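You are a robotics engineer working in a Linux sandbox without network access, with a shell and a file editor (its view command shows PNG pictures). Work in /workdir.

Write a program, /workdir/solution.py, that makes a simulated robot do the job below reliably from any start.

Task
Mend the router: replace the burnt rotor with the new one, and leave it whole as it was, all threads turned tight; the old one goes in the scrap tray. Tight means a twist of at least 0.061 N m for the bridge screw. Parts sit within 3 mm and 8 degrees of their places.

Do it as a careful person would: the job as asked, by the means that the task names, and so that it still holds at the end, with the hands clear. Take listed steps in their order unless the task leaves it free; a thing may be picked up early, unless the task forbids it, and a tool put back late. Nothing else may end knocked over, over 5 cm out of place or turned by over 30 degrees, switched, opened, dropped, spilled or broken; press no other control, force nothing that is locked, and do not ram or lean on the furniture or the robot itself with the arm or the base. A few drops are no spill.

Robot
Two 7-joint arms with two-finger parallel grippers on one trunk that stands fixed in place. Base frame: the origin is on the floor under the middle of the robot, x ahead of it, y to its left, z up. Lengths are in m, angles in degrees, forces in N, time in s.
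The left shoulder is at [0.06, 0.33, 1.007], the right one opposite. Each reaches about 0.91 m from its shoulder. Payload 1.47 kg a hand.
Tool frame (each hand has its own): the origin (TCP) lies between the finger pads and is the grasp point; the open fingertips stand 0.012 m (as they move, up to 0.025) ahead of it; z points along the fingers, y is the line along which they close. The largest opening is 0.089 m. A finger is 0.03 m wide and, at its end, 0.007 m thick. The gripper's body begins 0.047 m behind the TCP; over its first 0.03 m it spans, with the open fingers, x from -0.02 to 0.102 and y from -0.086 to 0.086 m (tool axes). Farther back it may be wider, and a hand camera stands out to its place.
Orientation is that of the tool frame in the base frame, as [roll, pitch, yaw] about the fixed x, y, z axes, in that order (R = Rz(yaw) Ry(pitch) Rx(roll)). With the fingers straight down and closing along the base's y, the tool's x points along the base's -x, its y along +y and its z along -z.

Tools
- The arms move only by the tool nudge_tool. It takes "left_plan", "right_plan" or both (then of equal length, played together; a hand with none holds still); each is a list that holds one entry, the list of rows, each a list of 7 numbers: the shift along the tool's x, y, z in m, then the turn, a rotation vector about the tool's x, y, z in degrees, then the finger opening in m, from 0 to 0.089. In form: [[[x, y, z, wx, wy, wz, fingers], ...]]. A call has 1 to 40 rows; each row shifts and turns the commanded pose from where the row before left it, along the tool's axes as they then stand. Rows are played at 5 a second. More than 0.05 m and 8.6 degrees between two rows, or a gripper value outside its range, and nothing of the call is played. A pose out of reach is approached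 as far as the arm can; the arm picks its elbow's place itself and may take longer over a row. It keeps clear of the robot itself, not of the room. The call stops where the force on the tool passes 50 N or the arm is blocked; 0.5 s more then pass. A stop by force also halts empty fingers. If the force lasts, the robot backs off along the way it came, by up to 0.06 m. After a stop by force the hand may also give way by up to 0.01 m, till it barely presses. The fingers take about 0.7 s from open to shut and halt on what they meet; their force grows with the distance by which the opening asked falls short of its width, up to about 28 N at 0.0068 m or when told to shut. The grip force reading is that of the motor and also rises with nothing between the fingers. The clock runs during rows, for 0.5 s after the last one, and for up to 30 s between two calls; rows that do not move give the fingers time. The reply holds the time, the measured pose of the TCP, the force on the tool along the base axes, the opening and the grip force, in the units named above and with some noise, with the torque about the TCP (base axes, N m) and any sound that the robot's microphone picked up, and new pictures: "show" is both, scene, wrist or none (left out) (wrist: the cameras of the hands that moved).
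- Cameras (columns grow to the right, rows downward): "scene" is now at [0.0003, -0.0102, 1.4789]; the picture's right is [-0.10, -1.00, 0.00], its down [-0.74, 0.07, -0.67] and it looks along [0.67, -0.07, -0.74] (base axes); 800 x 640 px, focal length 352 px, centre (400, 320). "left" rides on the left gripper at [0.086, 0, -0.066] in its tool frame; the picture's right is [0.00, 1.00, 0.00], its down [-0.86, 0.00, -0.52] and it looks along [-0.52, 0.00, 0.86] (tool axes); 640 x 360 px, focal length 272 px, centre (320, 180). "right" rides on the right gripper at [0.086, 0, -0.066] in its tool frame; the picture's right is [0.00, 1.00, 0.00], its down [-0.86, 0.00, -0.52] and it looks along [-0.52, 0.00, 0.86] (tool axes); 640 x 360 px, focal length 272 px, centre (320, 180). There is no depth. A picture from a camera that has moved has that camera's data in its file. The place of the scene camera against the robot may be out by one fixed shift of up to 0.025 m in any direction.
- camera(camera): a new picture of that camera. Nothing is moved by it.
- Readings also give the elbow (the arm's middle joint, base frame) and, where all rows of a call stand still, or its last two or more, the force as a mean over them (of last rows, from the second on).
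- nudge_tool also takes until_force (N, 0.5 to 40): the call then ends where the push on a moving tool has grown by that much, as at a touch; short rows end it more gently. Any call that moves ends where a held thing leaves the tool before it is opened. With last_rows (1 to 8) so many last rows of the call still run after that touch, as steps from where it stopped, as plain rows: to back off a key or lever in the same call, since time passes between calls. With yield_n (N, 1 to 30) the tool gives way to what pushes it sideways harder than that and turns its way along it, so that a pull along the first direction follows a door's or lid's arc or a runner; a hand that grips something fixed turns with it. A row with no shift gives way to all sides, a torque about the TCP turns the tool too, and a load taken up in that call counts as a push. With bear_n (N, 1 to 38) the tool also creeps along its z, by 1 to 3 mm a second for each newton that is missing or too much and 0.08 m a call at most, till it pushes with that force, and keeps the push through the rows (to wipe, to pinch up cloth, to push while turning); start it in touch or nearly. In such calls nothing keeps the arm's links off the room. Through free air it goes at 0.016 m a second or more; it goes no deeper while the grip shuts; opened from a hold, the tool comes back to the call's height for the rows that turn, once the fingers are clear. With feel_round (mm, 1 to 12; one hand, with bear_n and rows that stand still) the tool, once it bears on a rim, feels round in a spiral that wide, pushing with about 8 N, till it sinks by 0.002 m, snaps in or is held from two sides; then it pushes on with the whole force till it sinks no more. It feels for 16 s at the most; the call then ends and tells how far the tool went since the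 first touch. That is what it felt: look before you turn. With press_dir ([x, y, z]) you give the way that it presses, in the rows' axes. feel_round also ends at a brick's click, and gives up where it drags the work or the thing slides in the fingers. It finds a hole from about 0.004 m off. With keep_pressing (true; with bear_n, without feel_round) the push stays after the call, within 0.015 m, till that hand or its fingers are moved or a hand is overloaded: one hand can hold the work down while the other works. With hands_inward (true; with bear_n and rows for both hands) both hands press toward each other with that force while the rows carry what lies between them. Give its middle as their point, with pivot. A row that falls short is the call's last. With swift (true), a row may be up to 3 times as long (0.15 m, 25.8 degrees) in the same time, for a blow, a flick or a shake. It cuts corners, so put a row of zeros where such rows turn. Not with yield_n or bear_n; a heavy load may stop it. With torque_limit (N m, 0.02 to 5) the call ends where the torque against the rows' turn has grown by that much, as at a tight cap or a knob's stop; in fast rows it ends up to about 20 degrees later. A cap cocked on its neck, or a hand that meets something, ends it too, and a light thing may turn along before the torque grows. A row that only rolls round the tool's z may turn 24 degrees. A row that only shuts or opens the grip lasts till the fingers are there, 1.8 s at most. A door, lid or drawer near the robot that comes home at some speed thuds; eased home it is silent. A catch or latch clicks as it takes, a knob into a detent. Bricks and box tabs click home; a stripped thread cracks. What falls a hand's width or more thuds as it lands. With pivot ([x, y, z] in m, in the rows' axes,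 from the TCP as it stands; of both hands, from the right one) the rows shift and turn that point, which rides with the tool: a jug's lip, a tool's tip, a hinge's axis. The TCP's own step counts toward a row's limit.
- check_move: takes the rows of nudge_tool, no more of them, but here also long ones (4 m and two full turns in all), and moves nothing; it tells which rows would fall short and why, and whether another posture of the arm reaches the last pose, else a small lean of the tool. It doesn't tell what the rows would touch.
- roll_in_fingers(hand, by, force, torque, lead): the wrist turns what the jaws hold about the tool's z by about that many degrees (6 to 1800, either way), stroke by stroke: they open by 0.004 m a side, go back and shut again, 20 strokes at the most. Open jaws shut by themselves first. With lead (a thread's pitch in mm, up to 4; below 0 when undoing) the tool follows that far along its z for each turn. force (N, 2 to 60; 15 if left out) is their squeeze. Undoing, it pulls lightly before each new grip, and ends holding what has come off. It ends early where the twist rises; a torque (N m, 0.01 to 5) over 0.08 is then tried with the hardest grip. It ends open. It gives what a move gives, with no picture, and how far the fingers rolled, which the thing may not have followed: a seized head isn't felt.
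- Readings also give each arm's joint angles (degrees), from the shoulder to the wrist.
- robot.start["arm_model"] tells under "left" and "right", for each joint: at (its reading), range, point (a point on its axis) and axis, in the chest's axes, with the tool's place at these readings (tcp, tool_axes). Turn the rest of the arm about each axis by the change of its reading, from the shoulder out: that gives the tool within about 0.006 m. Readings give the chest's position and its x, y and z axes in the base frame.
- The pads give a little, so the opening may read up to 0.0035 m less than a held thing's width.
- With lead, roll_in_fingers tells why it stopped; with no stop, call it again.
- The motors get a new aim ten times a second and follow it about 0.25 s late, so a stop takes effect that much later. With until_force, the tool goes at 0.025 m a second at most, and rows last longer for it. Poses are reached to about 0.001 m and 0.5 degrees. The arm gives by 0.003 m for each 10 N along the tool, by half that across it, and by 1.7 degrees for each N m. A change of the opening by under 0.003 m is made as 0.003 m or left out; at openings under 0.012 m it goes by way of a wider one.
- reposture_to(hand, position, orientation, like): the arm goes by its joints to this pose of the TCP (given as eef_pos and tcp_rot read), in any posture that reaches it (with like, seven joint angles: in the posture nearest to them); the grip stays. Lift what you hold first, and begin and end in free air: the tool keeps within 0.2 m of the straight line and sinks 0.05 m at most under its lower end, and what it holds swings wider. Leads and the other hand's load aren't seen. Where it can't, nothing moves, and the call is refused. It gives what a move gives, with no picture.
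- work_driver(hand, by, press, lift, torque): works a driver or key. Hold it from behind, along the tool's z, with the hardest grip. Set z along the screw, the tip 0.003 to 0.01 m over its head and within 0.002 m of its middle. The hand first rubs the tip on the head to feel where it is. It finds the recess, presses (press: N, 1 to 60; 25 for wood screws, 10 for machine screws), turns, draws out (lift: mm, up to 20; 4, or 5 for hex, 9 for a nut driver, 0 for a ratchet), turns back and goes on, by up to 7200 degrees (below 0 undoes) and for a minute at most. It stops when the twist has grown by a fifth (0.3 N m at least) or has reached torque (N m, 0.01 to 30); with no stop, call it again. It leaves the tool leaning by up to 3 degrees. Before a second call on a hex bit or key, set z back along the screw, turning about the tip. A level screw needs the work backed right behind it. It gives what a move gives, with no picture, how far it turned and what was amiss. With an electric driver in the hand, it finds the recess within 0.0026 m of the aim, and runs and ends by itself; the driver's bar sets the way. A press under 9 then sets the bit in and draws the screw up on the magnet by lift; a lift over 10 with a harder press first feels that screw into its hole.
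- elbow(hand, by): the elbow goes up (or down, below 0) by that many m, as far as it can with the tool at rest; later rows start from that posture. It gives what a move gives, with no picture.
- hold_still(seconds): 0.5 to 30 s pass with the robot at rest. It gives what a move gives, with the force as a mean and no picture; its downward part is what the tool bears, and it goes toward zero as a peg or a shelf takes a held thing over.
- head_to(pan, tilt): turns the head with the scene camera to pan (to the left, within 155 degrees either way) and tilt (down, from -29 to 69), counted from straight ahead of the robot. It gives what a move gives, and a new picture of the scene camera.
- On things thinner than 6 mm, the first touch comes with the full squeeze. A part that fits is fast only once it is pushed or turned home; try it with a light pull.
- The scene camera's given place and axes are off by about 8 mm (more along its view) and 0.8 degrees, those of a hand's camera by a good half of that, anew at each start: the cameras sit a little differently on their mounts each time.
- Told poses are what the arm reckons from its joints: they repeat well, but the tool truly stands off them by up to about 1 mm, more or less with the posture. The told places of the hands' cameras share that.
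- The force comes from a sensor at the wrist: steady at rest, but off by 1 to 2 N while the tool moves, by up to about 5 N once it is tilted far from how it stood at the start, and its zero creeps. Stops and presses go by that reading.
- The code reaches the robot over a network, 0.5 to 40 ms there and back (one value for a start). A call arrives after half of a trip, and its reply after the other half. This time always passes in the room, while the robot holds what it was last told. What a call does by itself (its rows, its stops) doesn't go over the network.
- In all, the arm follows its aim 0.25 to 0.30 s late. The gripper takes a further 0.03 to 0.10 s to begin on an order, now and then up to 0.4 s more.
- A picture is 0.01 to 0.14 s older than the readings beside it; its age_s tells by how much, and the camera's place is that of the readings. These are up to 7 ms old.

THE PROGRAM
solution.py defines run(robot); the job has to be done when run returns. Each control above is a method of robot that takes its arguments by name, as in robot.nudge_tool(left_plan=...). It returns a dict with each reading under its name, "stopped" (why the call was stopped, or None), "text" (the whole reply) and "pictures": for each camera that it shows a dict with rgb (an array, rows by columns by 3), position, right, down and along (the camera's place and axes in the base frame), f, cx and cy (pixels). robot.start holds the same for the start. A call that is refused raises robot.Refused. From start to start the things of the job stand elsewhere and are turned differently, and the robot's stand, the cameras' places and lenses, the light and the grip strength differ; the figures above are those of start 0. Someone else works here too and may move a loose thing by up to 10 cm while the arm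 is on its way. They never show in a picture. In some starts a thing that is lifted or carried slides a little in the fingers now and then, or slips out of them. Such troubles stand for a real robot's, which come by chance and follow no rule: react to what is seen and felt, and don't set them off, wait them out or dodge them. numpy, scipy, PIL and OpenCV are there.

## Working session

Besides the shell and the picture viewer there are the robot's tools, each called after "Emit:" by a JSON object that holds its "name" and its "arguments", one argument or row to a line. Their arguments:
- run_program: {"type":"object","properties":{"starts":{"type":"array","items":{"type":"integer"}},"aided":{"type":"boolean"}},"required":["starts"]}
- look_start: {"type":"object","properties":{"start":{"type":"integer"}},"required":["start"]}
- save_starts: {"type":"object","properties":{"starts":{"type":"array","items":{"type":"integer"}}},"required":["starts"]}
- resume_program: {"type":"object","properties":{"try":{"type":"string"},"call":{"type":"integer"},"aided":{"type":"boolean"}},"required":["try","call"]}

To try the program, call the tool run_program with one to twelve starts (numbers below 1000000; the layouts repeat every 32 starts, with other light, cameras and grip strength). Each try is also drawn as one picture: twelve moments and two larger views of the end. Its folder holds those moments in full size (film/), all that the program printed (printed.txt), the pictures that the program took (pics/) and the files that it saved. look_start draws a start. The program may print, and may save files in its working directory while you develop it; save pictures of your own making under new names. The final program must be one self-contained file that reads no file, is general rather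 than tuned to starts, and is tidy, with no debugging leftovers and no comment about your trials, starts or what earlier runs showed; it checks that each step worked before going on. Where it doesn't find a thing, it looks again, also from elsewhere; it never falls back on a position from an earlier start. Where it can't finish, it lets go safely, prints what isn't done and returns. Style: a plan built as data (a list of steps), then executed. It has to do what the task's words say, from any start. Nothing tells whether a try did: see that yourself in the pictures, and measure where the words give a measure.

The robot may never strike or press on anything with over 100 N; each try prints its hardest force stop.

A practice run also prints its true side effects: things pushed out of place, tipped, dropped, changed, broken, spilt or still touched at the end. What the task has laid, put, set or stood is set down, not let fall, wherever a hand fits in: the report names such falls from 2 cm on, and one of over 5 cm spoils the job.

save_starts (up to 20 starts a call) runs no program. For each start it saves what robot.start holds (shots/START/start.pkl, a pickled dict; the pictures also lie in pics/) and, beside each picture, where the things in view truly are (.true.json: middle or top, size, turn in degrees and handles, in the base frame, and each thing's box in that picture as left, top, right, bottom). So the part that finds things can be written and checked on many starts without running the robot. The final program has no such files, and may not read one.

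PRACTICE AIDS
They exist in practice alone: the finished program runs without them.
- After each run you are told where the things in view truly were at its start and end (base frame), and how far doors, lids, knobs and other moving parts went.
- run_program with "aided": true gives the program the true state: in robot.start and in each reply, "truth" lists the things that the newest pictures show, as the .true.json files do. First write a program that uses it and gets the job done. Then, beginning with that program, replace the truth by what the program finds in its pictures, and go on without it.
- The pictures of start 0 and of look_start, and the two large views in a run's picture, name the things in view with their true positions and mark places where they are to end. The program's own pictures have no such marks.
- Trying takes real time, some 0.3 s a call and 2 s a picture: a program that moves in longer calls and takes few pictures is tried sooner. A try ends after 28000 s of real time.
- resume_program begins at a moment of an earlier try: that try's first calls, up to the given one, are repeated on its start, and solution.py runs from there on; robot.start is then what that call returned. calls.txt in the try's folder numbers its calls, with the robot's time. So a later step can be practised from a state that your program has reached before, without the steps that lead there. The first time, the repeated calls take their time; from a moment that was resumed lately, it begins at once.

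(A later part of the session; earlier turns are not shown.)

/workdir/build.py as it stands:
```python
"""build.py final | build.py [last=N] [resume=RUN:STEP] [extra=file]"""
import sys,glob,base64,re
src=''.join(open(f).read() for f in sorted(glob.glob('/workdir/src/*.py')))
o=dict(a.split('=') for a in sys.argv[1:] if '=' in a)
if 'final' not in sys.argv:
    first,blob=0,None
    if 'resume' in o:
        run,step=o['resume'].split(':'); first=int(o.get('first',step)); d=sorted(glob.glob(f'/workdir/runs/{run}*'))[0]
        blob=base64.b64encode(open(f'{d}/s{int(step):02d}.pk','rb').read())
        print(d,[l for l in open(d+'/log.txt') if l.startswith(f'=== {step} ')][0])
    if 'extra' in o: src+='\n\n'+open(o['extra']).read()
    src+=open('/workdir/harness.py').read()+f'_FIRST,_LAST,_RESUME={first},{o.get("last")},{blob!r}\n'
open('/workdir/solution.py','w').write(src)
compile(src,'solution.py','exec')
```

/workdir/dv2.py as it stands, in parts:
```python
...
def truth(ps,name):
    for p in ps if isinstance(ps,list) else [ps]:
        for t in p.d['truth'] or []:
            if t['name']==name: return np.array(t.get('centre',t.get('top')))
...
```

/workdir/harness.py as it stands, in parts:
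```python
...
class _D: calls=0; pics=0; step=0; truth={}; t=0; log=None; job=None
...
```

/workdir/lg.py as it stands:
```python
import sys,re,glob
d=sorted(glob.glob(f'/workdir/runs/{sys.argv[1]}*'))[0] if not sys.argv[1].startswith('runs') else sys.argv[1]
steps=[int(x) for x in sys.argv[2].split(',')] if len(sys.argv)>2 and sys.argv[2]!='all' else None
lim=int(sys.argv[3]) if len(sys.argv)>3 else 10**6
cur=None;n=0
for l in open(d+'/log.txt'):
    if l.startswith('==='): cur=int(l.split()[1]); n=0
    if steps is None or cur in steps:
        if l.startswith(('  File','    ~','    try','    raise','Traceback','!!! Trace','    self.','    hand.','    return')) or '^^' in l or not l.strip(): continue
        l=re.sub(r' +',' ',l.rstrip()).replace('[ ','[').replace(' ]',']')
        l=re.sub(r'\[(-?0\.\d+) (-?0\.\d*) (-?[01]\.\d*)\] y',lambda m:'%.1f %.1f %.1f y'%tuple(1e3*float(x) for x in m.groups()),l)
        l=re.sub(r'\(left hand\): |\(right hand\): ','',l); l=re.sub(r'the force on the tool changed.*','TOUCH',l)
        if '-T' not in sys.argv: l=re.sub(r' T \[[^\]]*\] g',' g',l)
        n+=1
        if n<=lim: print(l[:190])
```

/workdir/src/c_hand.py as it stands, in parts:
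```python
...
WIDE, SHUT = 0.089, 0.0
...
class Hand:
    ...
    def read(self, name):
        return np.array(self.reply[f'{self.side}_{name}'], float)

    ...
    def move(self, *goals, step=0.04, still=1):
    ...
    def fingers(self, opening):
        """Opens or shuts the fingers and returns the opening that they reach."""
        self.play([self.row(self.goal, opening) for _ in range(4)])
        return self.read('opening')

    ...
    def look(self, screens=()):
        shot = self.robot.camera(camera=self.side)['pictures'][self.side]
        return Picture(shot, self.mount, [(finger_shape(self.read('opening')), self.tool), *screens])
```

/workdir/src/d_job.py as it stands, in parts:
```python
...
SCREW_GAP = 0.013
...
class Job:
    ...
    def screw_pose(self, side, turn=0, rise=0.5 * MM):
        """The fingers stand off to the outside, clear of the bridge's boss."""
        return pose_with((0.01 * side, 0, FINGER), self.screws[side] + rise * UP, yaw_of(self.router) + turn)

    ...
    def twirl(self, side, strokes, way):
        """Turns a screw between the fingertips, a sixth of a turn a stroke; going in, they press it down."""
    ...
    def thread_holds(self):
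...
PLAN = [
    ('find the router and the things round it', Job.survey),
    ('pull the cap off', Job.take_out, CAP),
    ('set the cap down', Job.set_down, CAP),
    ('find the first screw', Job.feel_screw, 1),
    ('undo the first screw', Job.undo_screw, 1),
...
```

```bash
cd /workdir && python lg.py 036_start36 3,4 | cut -c1-150; echo; python lg.py 036_start37 20 | cut -c1-150; echo; python lg.py 036_start48 11 | cut -c1-170
```

```text
=== 3 find the first screw (call 28, t 56)
 29 57.9 travel.move l n9 693.1 176.9 948.7 y99 l0 e [-0.2 -0. -0.4] F [-0.3 0.4 -0.1] g 0.0163
 30 59.2 reach_screw.move l n4 692.8 176.9 902.5 y99 l0 e [-0.5 -0. -0.5] F [0.1 0.2 0.1] g 0.0163
 31 60.2 feel_screw.move l n2 693.2 177.2 892.2 y99 l0 e [-0.1 0.3 -0.8] F [-0.4 0.4 -0.2] g 0.0133
 32 64.5 feel_screw.feel l n28 693.1 177.0 885.1 y99 l0 e [-0.2 0.1 6.1] F [0. 0. 0.4] g 0.0133 19 TOUCH
 33 66.1 feel_screw.move l n5 698.3 176.5 885.2 y69 l0 e [-0.2 0.1 -0.4] F [-0.2 0.3 -0.2] g 0.0133
 34 67.6 feel_screw.fingers l n4 698.6 176.4 885.5 y69 l0 e [0.1 0. -0.1] F [1.4 -0.6 0.5] g 0.0071
 35 69.2 feel_screw.fingers l n4 698.7 176.4 885.6 y69 l0 e [0.2 0. 0.] F [0. -0.2 0.] g 0.0133
 36 71.5 feel_screw.move l n9 688.8 174.7 885.3 y129 l0 e [0.2 -0.1 -0.3] F [-0.1 0.4 -0.2] g 0.0136
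 37 73.3 feel_screw.fingers l n4 688.6 174.5 885.6 y129 l0 e [0. -0.3 0.] F [-0.1 0. 0.] g 0.0071
 38 74.8 feel_screw.fingers l n4 688.6 174.6 885.6 y129 l0 e [0. -0.2 0.] F [0.2 0. -0.3] g 0.0133
 39 77.2 feel_screw.move l n9 698.5 175.8 885.1 y69 l0 e [0. -0.6 -0.5] F [-0.1 0.2 0.1] g 0.0133
 40 78.7 feel_screw.fingers l n4 698.7 176.1 885.6 y69 l0 e [0.2 -0.3 0.] F [2.5 -1.7 0.1] g 0.0071
 41 80.3 feel_screw.fingers l n4 698.4 176.4 885.5 y69 l0 e [-0.1 0. -0.1] F [0. 0.2 -0.6] g 0.0133
 42 82.6 feel_screw.move l n9 688.2 175.2 885.0 y129 l0 e [-0.4 0.4 -0.6] F [0. 0.1 -0.4] g 0.0136
 43 84.2 feel_screw.fingers l n4 688.2 175.2 885.2 y129 l0 e [-0.4 0.4 -0.4] F [-0.3 -0.1 0.4] g 0.0071
 44 85.5 feel_screw.fingers l n4 688.2 175.2 885.2 y129 l0 e [-0.4 0.4 -0.4] F [-0.2 0.1 -0.1] g 0.0133
=== 4 undo the first screw (call 44, t 86)
 45 87.9 twirl.move l n9 697.7 176.3 885.7 y69 l0 e [-0.9 0.3 0.1] F [-0.1 -0.2 -0.2] g 0.0136
 46 98.1 undo_screw.twirl l n40 697.7 175.9 885.4 y69 l0 e [-0.9 -0.1 -0.2] F [-0.3 0.1 -0.1] g 0.0133
 47 108.2 undo_screw.twirl l n40 698.7 175.7 885.0 y69 l0 e [0.1 -0.3 -0.6] F [-0.1 0.1 -0.6] g 0.0128
 48 118.4 undo_screw.twirl l n40 698.2 175.3 885.1 y69 l0 e [-0.4 -0.7 -0.5] F [-0.1 0.1 0.4] g 0.0128
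 49 127.9 undo_screw.twirl l n40 698.6 175.4 885.1 y69 l0 e [0. -0.6 -0.5] F [-0.1 0.1 0.3] g 0.0128
 50 138.1 undo_screw.twirl l n40 698.3 176.1 885.0 y69 l0 e [-0.3 0.1 -0.6] F [-0.1 -0.2 0.] g 0.0128
 51 148.2 undo_screw.twirl l n40 698.4 175.7 885.2 y69 l0 e [-0.2 -0.3 -0.4] F [-0.1 0.1 -0.1] g 0.0128
 52 158.4 undo_screw.twirl l n40 698.0 176.0 885.6 y69 l0 e [-0.6 0. 0.] F [-0.4 -0.2 -0.1] g 0.0128
 53 168.3 undo_screw.twirl l n40 698.6 175.8 885.1 y69 l0 e [0. -0.2 -0.5] F [-0.2 0. -0.2] g 0.0128
 54 178.5 undo_screw.twirl l n40 698.1 175.7 885.4 y69 l0 e [-0.5 -0.3 -0.2] F [0.1 -0.1 -0.5] g 0.0128
 55 188.2 undo_screw.twirl l n40 698.0 176.0 885.2 y69 l0 e [-0.6 0. -0.4] F [-0.2 0. -0.2] g 0.0128
 56 189.8 thread_holds.fingers l n4 698.3 175.7 885.2 y69 l0 e [-0.3 -0.3 -0.4] F [1.2 -1. 0.] g 0.008
 57 191.1 thread_holds.feel l n4 698.4 175.7 885.2 y69 l0 e [-0.2 -0.3 -4.4] F [-0.4 -0.4 0.] g 0.008 4 TOUCH
 58 192.1 thread_holds.move l n2 698.4 175.7 885.2 y69 l0 e [-0.2 -0.3 -0.4] F [-0.4 -0.2 0.1] g 0.008
 59 193.6 thread_holds.fingers l n4 698.3 175.8 885.9 y69 l0 e [-0.3 -0.2 0.3] F [-0.1 -0.1 -0.2] g 0.0128
 60 194.6 twirl.move l n2 698.3 175.8 885.9 y69 l0 e [-0.3 -0.2 0.3] F [-0.2 -0.1 0.] g 0.0128
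 61 204.7 undo_screw.twirl l n40 698.5 176.1 885.4 y69 l0 e [-0.1 0.1 -0.2] F [-0.3 0.1 -0.1] g 0.0133
 62 215.3 undo_screw.twirl l n40 698.5 176.1 886.1 y69 l0 e [-0.1 0.1 0.5] F [-0.2 -0.3 0.1] g 0.0133
 63 216.8 thread_holds.fingers l n4 698.4 175.7 886.0 y69 l0 e [-0.2 -0.3 0.4] F [-0.6 -0.9 0.1] g 0.008
 64 218.1 thread_holds.feel l n4 698.4 175.7 886.1 y69 l0 e [-0.2 -0.3 -3.5] F [-0.3 -0.4 0.] g 0.008 4 TOUCH
 65 219.0 thread_holds.move l n2 698.4 175.7 886.1 y69 l0 e [-0.2 -0.3 0.5] F [-0.6 -0.2 0.] g 0.008
 66 220.6 thread_holds.fingers l n4 698.4 175.7 886.1 y69 l0 e [-0.2 -0.3 0.5] F [-0.2 -0.3 0.] g 0.0128
 67 221.5 twirl.move l n2 698.4 175.7 886.1 y69 l0 e [-0.2 -0.3 0.5] F [0. -0.3 0.] g 0.0128
 68 231.7 undo_screw.twirl l n40 698.3 176.0 886.1 y69 l0 e [-0.3 0. 0.5] F [-0.2 -0.2 -0.2] g 0.0133
 69 241.8 undo_screw.twirl l n40 698.4 175.8 885.9 y69 l0 e [-0.2 -0.2 0.3] F [-0.1 0.1 -0.3] g 0.0133
 70 243.4 thread_holds.fingers l n4 698.3 175.8 885.9 y69 l0 e [-0.3 -0.2 0.3] F [-0.6 0.4 -0.3] g 0.008
 71 244.7 thread_holds.feel l n4 698.5 175.8 886.5 y69 l0 e [-0.1 -0.2 -3.1] F [-0.1 -0.3 0.] g 0.008 4 TOUCH
 72 245.7 thread_holds.move l n2 698.5 175.8 885.9 y69 l0 e [-0.1 -0.2 0.3] F [-0.2 -0.2 1.1] g 0.008
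 73 247.2 thread_holds.fingers l n4 698.4 176.0 885.2 y69 l0 e [-0.2 0. -0.4] F [0.2 -0.3 -0.2] g 0.0128
<run_path>.Trouble: the screw does not come out

=== 20 run the second screw in (call 213, t 645)
 214 646.9 reach_screw.move l n8 553.6 -39.3 902.7 y99 l0 e [0.4 -0.6 0.1] F [-0.1 -0.2 0.] g 0.0156
 215 650.6 run_screw_in.feel l n16 554.2 -38.8 887.2 y99 l0 e [1. -0.1 0.6] F [0. -0.1 0.4] g 0.0156
 216 652.1 run_screw_in.fingers l n4 553.3 -39.0 887.0 y99 l0 e [0.1 -0.3 0.4] F [-2.7 0.4 0.4] g 0.0082
 217 653.6 run_screw_in.fingers l n4 553.7 -38.9 886.6 y99 l0 e [0.5 -0.2 0.] F [0. -0.2 0.] g 0.0133
 218 655.2 twirl.move l n5 558.4 -36.4 886.0 y129 l0 e [0.4 0.2 0.1] F [-0.1 -0.2 0.4] g 0.0133
 219 665.9 run_screw_in.twirl l n40 558.3 -36.4 885.7 y129 l0 e [0.3 0.2 -0.2] F [0. -0.1 0.1] g 0.0129
 T bridge screw [(0.545, 0.017, 0.854, 102.0, 0), (0.552, -0.029, 0.859, -83.0, 0)]
 220 676.0 run_screw_in.twirl l n40 558.2 -36.9 886.5 y129 l0 e [0.2 -0.3 0.6] F [0. 0. 0.] g 0.0129
 T bridge screw [(0.545, 0.017, 0.854, 102.0, 0), (0.552, -0.029, 0.858, 37.0, 0)]
 221 677.6 thread_holds.fingers l n4 558.1 -36.9 886.4 y129 l0 e [0.1 -0.3 0.5] F [-0.9 0. 0.] g 0.0082
 222 678.7 thread_holds.feel l n4 558.1 -36.9 886.4 y129 l0 e [0.1 -0.3 -3.5] F [-0.4 -0.7 0.1] g 0.0082 3 TOUCH
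 T bridge screw [(0.545, 0.017, 0.854, 102.0, 0), (0.552, -0.029, 0.858, 38.0, 0)]
 223 679.6 thread_holds.move l n2 558.1 -36.9 886.4 y129 l0 e [0.1 -0.3 0.5] F [-0.3 -0.2 0.] g 0.0082
 224 681.2 thread_holds.fingers l n4 558.4 -36.7 885.5 y129 l0 e [0.4 -0.1 -0.4] F [-0.4 -0.1 0.1] g 0.0129
 225 682.1 twirl.move l n2 558.4 -36.7 885.5 y129 l0 e [0.4 -0.1 -0.4] F [-0.3 0.1 0.2] g 0.0129
 226 692.3 run_screw_in.twirl l n40 559.0 -36.3 885.9 y129 l0 e [1. 0.3 0.] F [0.1 0. 0.3] g 0.0129
 T bridge screw [(0.545, 0.017, 0.854, 102.0, 0), (0.552, -0.029, 0.858, 159.0, 0)]
 227 702.4 run_screw_in.twirl l n40 558.2 -36.5 886.1 y129 l0 e [0.2 0.1 0.2] F [-0.1 -0.2 0.2] g 0.0129
 T bridge screw [(0.545, 0.017, 0.854, 102.0, 0), (0.552, -0.029, 0.857, -81.0, 0)]
 228 712.7 run_screw_in.twirl l n40 558.2 -36.9 886.2 y129 l0 e [0.2 -0.3 0.3] F [-0.1 -0.1 0.2] g 0.0125
 T bridge screw [(0.545, 0.017, 0.854, 102.0, 0), (0.552, -0.029, 0.857, 39.0, 0)]
 229 722.9 run_screw_in.twirl l n40 558.6 -36.3 886.0 y129 l0 e [0.6 0.3 0.1] F [0. -0.4 -0.1] g 0.0137
 T bridge screw [(0.545, 0.017, 0.854, 102.0, 0), (0.552, -0.029, 0.856, 159.0, 0)]
 230 733.0 run_screw_in.twirl l n40 558.7 -36.5 886.5 y129 l0 e [0.7 0.1 0.6] F [0. -0.4 0.3] g 0.0129
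 T bridge screw [(0.545, 0.017, 0.854, 102.0, 0), (0.552, -0.029, 0.856, -81.0, 0)]
 231 743.1 run_screw_in.twirl l n40 558.7 -37.0 886.1 y129 l0 e [0.7 -0.4 0.2] F [0.2 -0.6 0.2] g 0.0133
 T bridge screw [(0.545, 0.017, 0.854, 102.0, 0), (0.552, -0.029, 0.855, 40.0, 0)]
 232 753.2 run_screw_in.twirl l n40 558.6 -36.5 885.3 y129 l0 e [0.6 0.1 -0.6] F [-0.3 -0.4 0.4] g 0.0137
 T bridge screw [(0.545, 0.017, 0.854, 102.0, 0), (0.552, -0.029, 0.854, 159.0, 0)]
 233 760.0 run_screw_in.twirl l n40 549.4 -39.2 888.6 y129 l0 e [-8.6 -2.6 2.7] F [0. -0.7 1.4] g 0.0 25 the held thing left the tool; the comma
 T bridge screw [(0.545, 0.017, 0.854, 102.0, 0), (0.552, -0.029, 0.854, 129.0, 0)]
<run_path>.Dropped: stopped in row 25 the held thing left the tool; the commanded pose is now the measured one

=== 11 draw the burnt rotor out (call 119, t 382)
 120 384.9 travel.move l n10 648.2 45.7 948.4 y99 l0 e [-0.2 0.5 0.1] F [0. 0.2 -0.1] g 0.0408
 121 386.1 grasp.move l n3 648.4 45.2 887.3 y99 l0 e [0. 0. 0.] F [0. -0.1 0.2] g 0.0408
 122 388.7 grasp.feel l n10 648.6 45.3 857.2 y99 l0 e [0.2 0.1 -0.1] F [0. -0.1 0.] g 0.0408
 123 390.2 grasp.fingers l n4 648.7 45.3 857.4 y99 l0 e [0.3 0.1 0.1] F [0.3 -0.3 0.4] g 0.0228
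 124 392.0 take_out.feel l n6 648.4 45.4 865.8 y99 l0 e [0. 0.2 -3.5] F [-0.8 0.1 -9.9] g 0.0228
 125 393.1 take_out.move l n13 647.5 45.7 867.5 y99 l0 e [-0.9 0.5 -71.7] F [1.4 -0.6 -7.3] g 0.0228 4 the force on the tool passed its limit a
<run_path>.Trouble: stopped in row 4 the force on the tool passed its limit at 50 N (the readings are from after the stop); the commanded pose is now the measured one
```

```bash
cd /workdir && python lg.py 036_start45 11 | cut -c1-150; echo; python lg.py 036_start54 9 | cut -c1-150; echo; python lg.py 036_start50 11,12 | cut -c1-170; echo;  python lg.py 036_start38 15 | cut -c1-170; grep -h "press_cap.feel" runs/036*/log.txt | cut -c40-200
```

```text
=== 11 draw the burnt rotor out (call 119, t 378)
 120 381.5 travel.move l n12 649.2 -5.6 949.1 y99 l0 e [-0.3 0.2 0.2] F [-0.8 0.3 0.5] g 0.0408
 121 382.6 grasp.move l n3 648.9 -6.3 887.9 y99 l0 e [-0.6 -0.5 0.] F [-0.7 0.2 0.2] g 0.0408
 122 385.1 grasp.feel l n10 649.4 -6.1 857.6 y99 l0 e [-0.1 -0.3 -0.2] F [-1. 0.1 0.6] g 0.0408
 123 386.9 grasp.fingers l n4 649.4 -6.0 858.5 y99 l0 e [-0.1 -0.2 0.7] F [-1.2 0.1 0.5] g 0.0228
 124 388.6 take_out.feel l n6 649.0 -5.6 866.7 y99 l0 e [-0.5 0.2 -3.1] F [-0.6 0. -7.] g 0.0228
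 125 390.7 take_out.move l n13 649.9 -5.9 913.8 y99 l0 e [0.4 -0.1 -26.1] F [-0.8 0.3 0.4] g 0.0 8 the held thing left the tool; the comman
<run_path>.Dropped: stopped in row 8 the held thing left the tool; the commanded pose is now the measured one

=== 9 lift the brush ring off (call 104, t 358)
 105 360.7 travel.move l n11 548.3 -56.6 948.3 y99 l0 e [-0.3 -0.3 -0.2] F [-0.2 -0.7 0.] g 0.0736
 106 361.9 grasp.move l n3 548.6 -56.4 884.2 y99 l0 e [0. -0.1 0.2] F [-0.3 -0.5 -0.2] g 0.0736
 107 364.4 grasp.feel l n10 548.4 -56.3 853.7 y99 l0 e [-0.2 -0. -0.2] F [-0.5 -0.4 0.3] g 0.0736
 108 366.2 grasp.fingers l n4 548.6 -56.3 854.1 y99 l0 e [0. -0. 0.1] F [-0.5 -0.5 0.4] g 0.0559
 109 368.0 take_out.feel l n6 548.8 -56.4 866.0 y99 l0 e [0.2 -0.1 0.] F [-0.1 -0.7 -0.5] g 0.0559
 110 369.6 take_out.move l n5 548.6 -56.4 890.7 y99 l0 e [0. -0.1 0.8] F [-0.2 -0.5 -0.2] g 0.0259 5 the held thing left the tool; the comman
<run_path>.Dropped: stopped in row 5 the held thing left the tool; the commanded pose is now the measured one

=== 11 draw the burnt rotor out (call 119, t 384)
 120 387.3 travel.move l n12 598.4 -5.8 949.2 y99 l0 e [-0.4 0.4 -0.] F [0.4 0. -0.3] g 0.0412
 121 388.4 grasp.move l n3 598.6 -6.1 887.6 y99 l0 e [-0.2 0.1 -0.7] F [0.7 -0.1 -0.5] g 0.0412
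 122 391.0 grasp.feel l n10 599.1 -5.9 857.8 y99 l0 e [0.3 0.3 -0.4] F [0.5 0. 0.2] g 0.0412
 123 392.8 grasp.fingers l n4 599.3 -5.9 858.1 y99 l0 e [0.5 0.3 -0.1] F [0.8 -0.3 0.5] g 0.0229
 124 394.5 take_out.feel l n6 598.3 -5.7 866.6 y99 l0 e [-0.5 0.5 -3.6] F [1.9 -0.6 -8.5] g 0.0229
 125 397.7 take_out.move l n13 599.0 -5.8 940.6 y99 l0 e [0.2 0.4 0.4] F [0.6 0.4 -4.5] g 0.008
 126 399.3 travel.move l n5 598.5 -6.0 1010.7 y99 l0 e [-0.3 0.2 -0.4] F [0.3 0.2 -3.9] g 0.008
 T burnt rotor [(0.598, -0.006, 0.934, -82.0, 0)]
 picture p11_016.pkl
 HELD burnt rotor was [0.22 0.16 16.85 | -0.00 -180.00 -0.16] change [2.46 0.00 3.80 | -0.00 -1.21 -0.00] TAKEN
=== 12 lay the burnt rotor in the tray (call 127, t 399)
 128 403.1 travel.move l n16 488.8 -328.9 1010.9 y105 l-28 e [-0.1 0.7 -0.2] F [1.1 -0.1 -3.7] g 0.008
 T burnt rotor [(0.494, -0.348, 0.937, -79.0, 10)]
 picture p12_017.pkl
 130 404.8 scrap.move l n5 489.0 -330.2 877.2 y105 l-28 e [0.1 -0.6 4.7] F [0.8 -0.1 2.1] g 0.008
 T burnt rotor [(0.493, -0.345, 0.804, -83.0, 5)]
 131 405.7 scrap.move l n2 489.8 -330.1 877.2 y105 l-28 e [0.9 -0.5 4.7] F [0.2 0.2 6.6] g 0.008
 T burnt rotor [(0.493, -0.345, 0.804, -82.0, 5)]
<run_path>.Trouble: the left hand fell short of its goal

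=== 15 pick up the brush ring (call 155, t 464)
 156 467.4 travel.move l n12 444.9 205.7 949.0 y99 l0 e [0.1 -0.4 0.6] F [-0.4 0.8 0.1] g 0.0783
 picture p15_023.pkl
 find brush ring ('[445.00 204.50 739.35 | 0.00 0.00 99.59]', 'support 0.66') 0.3s
 158 469.5 pick_up.move l n6 444.8 204.9 820.8 y99 l0 e [-0.2 0.4 0.9] F [-0.6 0.4 -0.2] g 0.0783
 T brush ring [(0.411, 0.167, 0.751, -80.0, 0)]
 picture p15_024.pkl
 find brush ring None 0.2s
<run_path>.Trouble: the brush ring is not to be seen
n35 [0.5487 0.0448 0.9185] y99 l0 e [-0.4 -0.1 17.2] F [ 0.4  0.3 -0.1] T [-0.03  0.03  0.02] g 0.0 snap  35 (left hand): the force on the tool changed by as muc
n35 [0.55   0.094  0.9187] y99 l0 e [ 1.7  0.2 17.4] F [-0.4  0.5  1.6] T [ 0.   -0.09 -0.01] g 0.0 snap  35 (left hand): the force on the tool changed by as muc
n35 [0.6482 0.0445 0.9192] y99 l0 e [-0.6  0.3 18. ] F [-10.6   4.9  24.5] T [ 0.23  0.4  -0.05] g 0.0  
n35 [ 0.5487 -0.0074  0.9185] y99 l0 e [ 0.3 -1.3 17.2] F [-0.6  0.8  0.6] T [-0.07 -0.13  0.02] g 0.0 snap  35 (left hand): the force on the tool changed by as 
```

```bash
cd /workdir && for s in 47 42 52; do python lg.py 036_start$s 12 | cut -c1-150; done; grep -h "take_out.feel" runs/036*/log.txt | grep "g 0.022" | cut -c42-135; python lg.py 036_start51 27 | cut -c1-150;  python lg.py 036_start51 26 | tail -7| cut -c1-150
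```

```text
=== 12 lay the burnt rotor in the tray (call 127, t 396)
 128 403.7 travel.move l n35 427.2 -95.8 1010.5 y310 l0 e [0.5 -0. 0.1] F [-0.4 0.7 -3.] g 0.0228
 T burnt rotor [(0.427, -0.096, 0.963, 130.0, 0)]
 picture p12_017.pkl
 130 405.3 scrap.move l n5 427.6 -96.3 887.0 y310 l0 e [0.9 -0.5 0.] F [-0.5 0.8 -3.1] g 0.0228
 T burnt rotor [(0.428, -0.096, 0.839, 130.0, 0)]
 131 413.6 scrap.feel l n40 427.2 -96.2 852.0 y310 l0 e [0.5 -0.4 5.] F [-0.1 0.4 -2.] g 0.0228 38 TOUCH
 T burnt rotor [(0.427, -0.096, 0.804, 130.0, 0)]
 132 417.1 _run_code.scrap l n36 451.1 -125.0 847.9 y310 l0 e [-33.3 39.4 66.5] F [-0.5 0.7 -3.2] g 0.0228 15 TOUCH
 T burnt rotor [(0.446, -0.119, 0.802, 130.0, 19)]
 133 418.5 scrap.fingers l n4 452.0 -125.6 848.8 y310 l1 e [0.9 -0.6 0.9] F [-0.4 0.6 0.5] g 0.0304
 T burnt rotor [(0.488, -0.166, 0.766, 113.0, 82)]
 134 420.2 scrap.move l n6 451.7 -125.3 928.8 y310 l1 e [0.6 -0.3 0.9] F [-0.5 0.6 0.4] g 0.0304
 picture p12_018.pkl
=== 12 lay the burnt rotor in the tray (call 127, t 394)
 128 401.3 travel.move l n31 448.8 -116.9 1010.2 y290 l0 e [0. 0.3 -0.1] F [-0.2 -0.5 -3.7] g 0.0229
 T burnt rotor [(0.448, -0.117, 0.962, 109.0, 1)]
 picture p12_017.pkl
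 130 402.9 scrap.move l n5 448.6 -116.8 886.7 y290 l0 e [-0.2 0.4 -0.4] F [-0.1 -0.5 -3.7] g 0.0229
 T burnt rotor [(0.448, -0.117, 0.839, 109.0, 1)]
 131 411.0 scrap.feel l n40 449.0 -117.2 852.2 y290 l0 e [0.2 0. 5.1] F [0. -0.5 -2.7] g 0.0229 38 TOUCH
 T burnt rotor [(0.448, -0.118, 0.804, 109.0, 1)]
 132 414.3 _run_code.scrap l n36 460.7 -149.4 849.2 y290 l0 e [-18.2 52.3 67.6] F [-0.4 -0.5 -2.5] g 0.0229 14 TOUCH
 T burnt rotor [(0.457, -0.143, 0.802, 110.0, 16)]
 133 415.7 scrap.fingers l n4 460.7 -148.9 850.1 y289 l0 e [0. 0.5 0.9] F [-0.1 -0.4 -0.3] g 0.0304
 T burnt rotor [(0.475, -0.188, 0.762, 20.0, 90)]
 T scrap tray [(0.469, -0.173, 0.754, -70.0, 0)]
 134 417.4 scrap.move l n6 460.6 -148.7 930.5 y289 l0 e [-0.1 0.7 1.3] F [0. -0.5 -0.4] g 0.0304
 picture p12_018.pkl
=== 12 lay the burnt rotor in the tray (call 127, t 391)
 128 394.7 travel.move l n14 473.8 -280.8 1009.4 y91 l-28 e [0.3 0.1 -0.2] F [-0.1 0.3 -3.2] g 0.0227
 T burnt rotor [(0.475, -0.303, 0.968, -89.0, 28)]
 picture p12_017.pkl
 130 396.3 scrap.move l n5 473.4 -280.8 873.2 y91 l-28 e [-0.1 0.1 -0.2] F [0.1 0.3 -3.5] g 0.0227
 T burnt rotor [(0.474, -0.303, 0.831, -89.0, 28)]
 131 404.1 scrap.feel l n40 473.1 -280.9 840.2 y91 l-28 e [-0.4 0. 6.8] F [0.3 0.1 -2.1] g 0.0227 36 TOUCH
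 T burnt rotor [(0.474, -0.304, 0.798, -89.0, 28)]
 132 411.9 _run_code.scrap l n36 471.1 -235.9 788.2 y91 l-28 e [-1.3 -1.9 9.7] F [-0.1 0.1 -2.2] g 0.0227 36 TOUCH
 T burnt rotor [(0.472, -0.273, 0.765, -89.0, 84)]
 133 413.3 scrap.fingers l n4 472.6 -236.5 789.8 y91 l-28 e [1.5 -0.6 1.6] F [-0.2 0. 0.2] g 0.0305
 T burnt rotor [(0.474, -0.272, 0.762, 2.0, 90)]
 134 415.0 scrap.move l n6 472.3 -236.3 870.2 y91 l-28 e [1.2 -0.4 2.] F [0.2 0.5 0.3] g 0.0305
 picture p12_018.pkl
  [ 0.5476 -0.0055  0.8686] y99 l0 e [-0.3  0.6 -0.7] F [-0.3 -0.3 -3.4] T [ 0.03 -0.03  0.01]
  [ 0.649  -0.0054  0.8695] y99 l0 e [0.6 0.1 0.1] F [ 0.   0.4 -3.7] T [-0.06 -0.02  0.01] g 
  [0.5489 0.0447 0.8696] y99 l0 e [-0.2 -0.2 -0.1] F [-0.3 -0.5 -3.9] T [ 0.07 -0.03  0.01] g 
  [ 0.649  -0.0056  0.8667] y99 l0 e [-0.5  0.2 -3.1] F [-0.6  0.  -7. ] T [-0.11 -0.18 -0.01]
  [0.5484 0.0938 0.8686] y99 l0 e [ 0.1 -0.  -1.1] F [-0.6  0.6 -3.4] T [-0.11 -0.12 -0.01] g 
  [0.6484 0.0454 0.8658] y99 l0 e [ 0.   0.2 -3.5] F [-0.8  0.1 -9.9] T [-0.05 -0.02  0.03] g 
  [ 0.5983 -0.0057  0.8666] y99 l0 e [-0.5  0.5 -3.6] F [ 1.9 -0.6 -8.5] T [-0.04  0.02  0.  ]
  [0.6488 0.0444 0.8698] y99 l0 e [-0.   0.2  0.2] F [ 0.3 -0.8 -3.6] T [0.12 0.03 0.01] g 0.0
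  [ 0.5481 -0.0058  0.8695] y99 l0 e [-0.3  0.3 -0.2] F [-0.1  0.3 -3.4] T [-0.04 -0.02  0.01]
  [0.6484 0.0448 0.8695] y99 l0 e [0.3 0.7 0. ] F [ 0.2 -0.1 -3.6] T [ 0.01  0.05 -0.01] g 0.0
=== 27 press the cap home (call 311, t 978)
 312 978.6 press_cap.move l n2 648.2 44.3 936.2 y99 l0 e [-0.6 0.1 0.] F [0.6 -0.6 0.7] g 0.0842
 313 980.6 press_cap.fingers l n4 648.1 44.3 936.0 y99 l0 e [-0.7 0.1 -0.2] F [0.6 -0.6 0.7] g 0.0
 314 988.1 press_cap.feel l n35 648.2 44.5 919.2 y99 l0 e [-0.6 0.3 18.] F [-10.6 4.9 24.5] g 0.0
 315 989.3 press_cap.move l n3 647.7 44.2 957.0 y99 l0 e [-1.1 0. 0.8] F [0.7 -0.7 0.8] g 0.0
 316 991.3 press_cap.fingers l n4 647.7 44.3 956.1 y99 l0 e [-1.1 0.1 -0.1] F [0.6 -0.6 1.] g 0.0888
 picture p27_037.pkl
 307 971.6 lower_in.feel l n23 648.2 45.3 860.7 y99 l0 e [-0.4 -0. 9.6] F [0.7 -1.6 1.3] g 0.066 15 TOUCH
 T router cap [(0.648, 0.044, 0.861, -81.0, 0)]
 308 974.4 lower_in.feel l n10 648.6 45.4 857.2 y99 l0 e [-0. 0.1 6.1] F [0.9 -2. 1.8] g 0.066 10 TOUCH
 T router cap [(0.649, 0.044, 0.857, -81.0, 0)]
 309 975.9 lower_in.fingers l n4 647.7 46.6 856.7 y99 l0 e [-0.9 1.3 -0.5] F [0.4 -0.5 0.6] g 0.0842 snap
 310 977.5 lower_in.move l n5 647.7 46.4 907.1 y99 l0 e [-0.9 1.1 -0.1] F [0.7 -0.8 0.8] g 0.0842
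 picture p26_036.pkl
```

View /workdir/runs/036_start36/film.png

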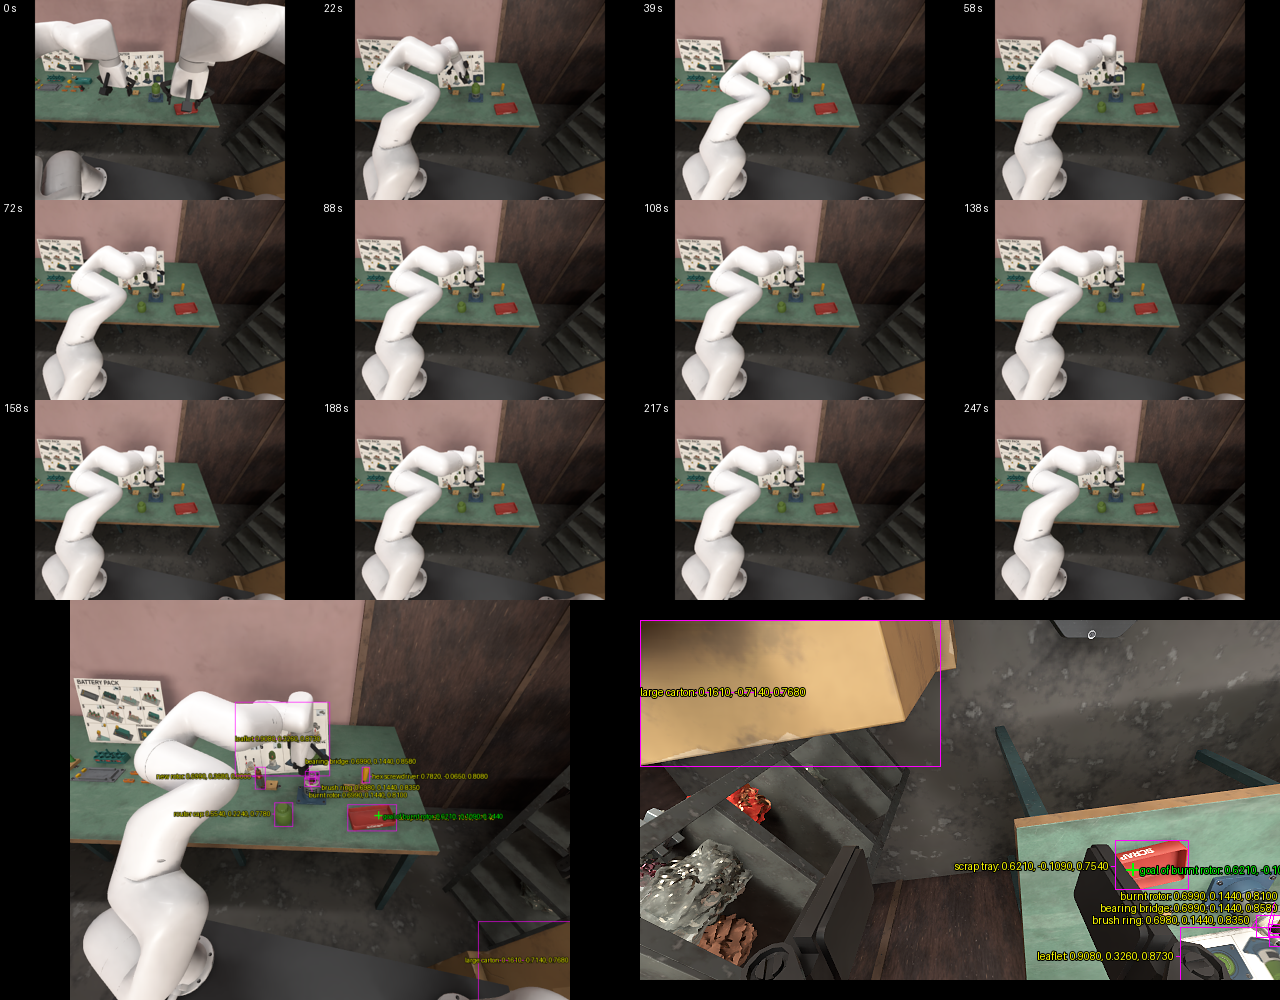

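```bash
cd /workdir && cat > x4.py <<'EOF'
def _exp(self, side):
    hand = self.left
    def screw():
        hand.look(); return [(s[2],s[3]) for s in _D.truth.get('bridge screw',[]) if np.linalg.norm(np.array(s[:2])-self.screws[side][:2])<0.01]
    print(screw(), self.screws)
    for n in (1,1,1,4,4,8,24):
        self.twirl(side,n,1); print(n,screw())
    print(self.thread_holds(),screw())
    for way in (1,1):
        hand.move(self.screw_pose(side,-30*way),step=0.005); z=hand.read('torque')[2]
        w=hand.fingers(SHUT); out=[]
        for turn in range(-30,31,15):
            hand.move(self.screw_pose(side,turn*way))
            t=(hand.read('torque')+np.cross(hand.position-self.screws[side],hand.read('force')))[2]
            out.append('%.3f %.1f %s'%(t-z,hand.read('opening')*1e3,screw()))
        print(way,w,hand.read('grip_force'),' '.join(out)); hand.fingers(SCREW_GAP)
PLAN[4]=('e',_exp,1)
EOF
python build.py resume=036_start36:4 last=5 extra=x4.py
```

```text
/workdir/runs/036_start36 === 4 undo the first screw (call 44, t 86)
```

Emit:
{"name": "resume_program", "arguments": {
  "try": "036_start36",
  "call": 44,
  "aided": true
}}

```text
start 36: the program ran to its end; ended at 231 s after 59 calls; force stops 0; side effects: none; picture: runs/037_start36/film.png
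truly, at the start (base frame, m): new rotor middle [0.699, 0.368, 0.8], turned -123.0 degrees; router cap middle [0.699, 0.144, 0.856], turned -81.0 degrees; scrap tray inside top [0.621, -0.109, 0.744], turned -71.0 degrees
truly, at the end (base frame, m): new rotor middle [0.699, 0.368, 0.8], turned -123.0 degrees; brush ring middle [0.698, 0.144, 0.835], turned -81.0 degrees; bearing bridge middle [0.699, 0.144, 0.858], turned -81.0 degrees; bridge screw middle [0.695, 0.167, 0.859], turned 95.0 degrees; bridge screw middle [0.702, 0.121, 0.854], turned -81.0 degrees; router cap middle [0.554, 0.224, 0.778], turned -81.0 degrees; burnt rotor middle [0.699, 0.144, 0.81], turned -81.0 degrees; scrap tray inside top [0.621, -0.109, 0.744], turned -71.0 degrees; hex screwdriver middle [0.782, -0.065, 0.808], turned -81.0 degrees; leaflet middle [0.908, 0.326, 0.873], turned -72.0 degrees; scrap tray middle [0.621, -0.109, 0.754], turned -71.0 degrees; large carton middle [0.161, -0.714, 0.768], turned -81.0 degrees
[(0.854, -81.0)] {1: array([0.695 , 0.1667, 0.8601])}
1 [(0.855, -22.0)]
1 [(0.855, 38.0)]
1 [(0.855, 99.0)]
4 [(0.855, -21.0)]
4 [(0.856, -140.0)]
8 [(0.857, -21.0)]
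24 [(0.859, -26.0)]
False [(0.859, -26.0)]
1 0.008 29.0 -0.008 8.0 [(0.859, -25.0)] -0.008 8.0 [(0.859, -9.0)] -0.020 8.0 [(0.859, 6.0)] -0.000 8.0 [(0.859, 21.0)] -0.012 8.0 [(0.859, 36.0)]
1 0.008 28.2 0.012 8.0 [(0.859, 36.0)] 0.000 8.0 [(0.86, 51.0)] 0.008 8.0 [(0.859, 66.0)] 0.009 8.0 [(0.859, 81.0)] 0.013 8.0 [(0.86, 96.0)]
end: t 231.4 calls 103 pictures 19
```

```bash
cd /workdir && python lg.py 024_start21 17,18 | tail -12 | cut -c1-160; python lg.py 026_start8 17,18 | tail -10 | cut -c1-160; python lg.py 036_start48 1,2 | cut -c1-160 | grep -v picture | sed -n 5,16p
```

```text
 223 527.1 settle.move l n2 467.2 206.6 779.9 y98 l0 e [-0.9 0.1 -0.4] F [0.4 0.1 0.] g 0.0461
 224 528.9 grasp.fingers l n4 468.5 206.2 780.8 y98 l0 e [0.4 -0.3 0.5] F [0.8 -0.4 0.7] g 0.0239
 T bearing bridge [(0.468, 0.208, 0.751, -82.0, 1)]
 T bridge screw [(0.464, 0.231, 0.75, 161.0, 0), (0.471, 0.186, 0.751, 159.0, 0)]
 225 530.5 pick_up.move l n5 468.9 206.3 800.3 y98 l0 e [0.8 -0.2 0.] F [0.4 0.2 -0.3] g 0.0239
 T bearing bridge [(0.468, 0.208, 0.771, -82.0, 1)]
 T bridge screw [(0.465, 0.231, 0.767, 161.0, 1), (0.471, 0.186, 0.767, 159.0, 1)]
=== 18 put the bridge on (call 225, t 530)
 226 532.1 travel.move l n11 492.9 156.7 949.8 y99 l-0 e [-55.6 114.1 0.5] F [0.6 0. 0.4] g 0.0 thud 6 the held thing left the tool; the comman
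 T bearing bridge [(0.474, 0.209, 0.751, -80.0, 76)]
 T bridge screw [(0.472, 0.231, 0.75, 136.0, 76), (0.481, 0.186, 0.749, 107.0, 76)]
<run_path>.Dropped: stopped in row 6 the held thing left the tool; the commanded pose is now the measured one
 picture p17_037.pkl
 HELD bridge was [-0.59 0.00 20.00 | -0.00 179.70 0.00] change [0.56 0.00 0.08 | 0.00 -0.98 0.00]
 204 521.7 pick_up.move l n5 469.1 261.0 798.0 y99 l0 e [0.6 -0.1 -0.6] F [0. -0.1 -0.3] g 0.0239
 T bearing bridge [(0.469, 0.262, 0.771, -81.0, 0)]
 T bridge screw [(0.466, 0.285, 0.768, 159.0, 0), (0.473, 0.24, 0.768, 155.0, 0)]
=== 18 put the bridge on (call 204, t 522)
 205 523.1 travel.move l n11 473.7 251.2 946.5 y99 l-0 e [-74.9 158.3 -1.1] F [-0.3 0.1 0.4] g 0.0 5 the held thing left the tool; the comman
 T bearing bridge [(0.463, 0.261, 0.751, -83.0, 0)]
 T bridge screw [(0.461, 0.285, 0.75, -159.0, 0), (0.465, 0.238, 0.751, 155.0, 8)]
<run_path>.Dropped: stopped in row 5 the held thing left the tool; the commanded pose is now the measured one
 17 38.1 grasp.fingers l n4 647.7 44.7 856.6 y99 l0 e [0. -0. 0.1] F [2.1 -0.2 0.2] g 0.066 pop
 T router cap [(0.648, 0.044, 0.856, -81.0, 0)]
 18 39.9 take_out.feel l n6 647.2 44.4 867.9 y99 l0 e [-0.5 -0.3 -0.6] F [0.1 0.2 -0.6] g 0.066
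 T router cap [(0.647, 0.044, 0.867, -81.0, 0)]
 19 42.3 take_out.move l n9 648.0 45.2 916.4 y99 l0 e [0.3 0.5 -0.1] F [0. 0.1 -0.7] g 0.066
 T router cap [(0.648, 0.044, 0.916, -81.0, 0)]
 20 43.7 travel.move l n4 647.4 44.4 947.9 y99 l0 e [-0.3 -0.3 -0.] F [-0.3 0.1 -0.5] g 0.066
 T router cap [(0.648, 0.044, 0.947, -81.0, 0)]
 T brush ring [(0.648, 0.044, 0.835, -81.0, 0)]
 T bearing bridge [(0.649, 0.044, 0.858, -81.0, 0)]
 T bridge screw [(0.652, 0.021, 0.854, -81.0, 0)]
 T burnt rotor [(0.649, 0.044, 0.81, -81.0, 0)]
```

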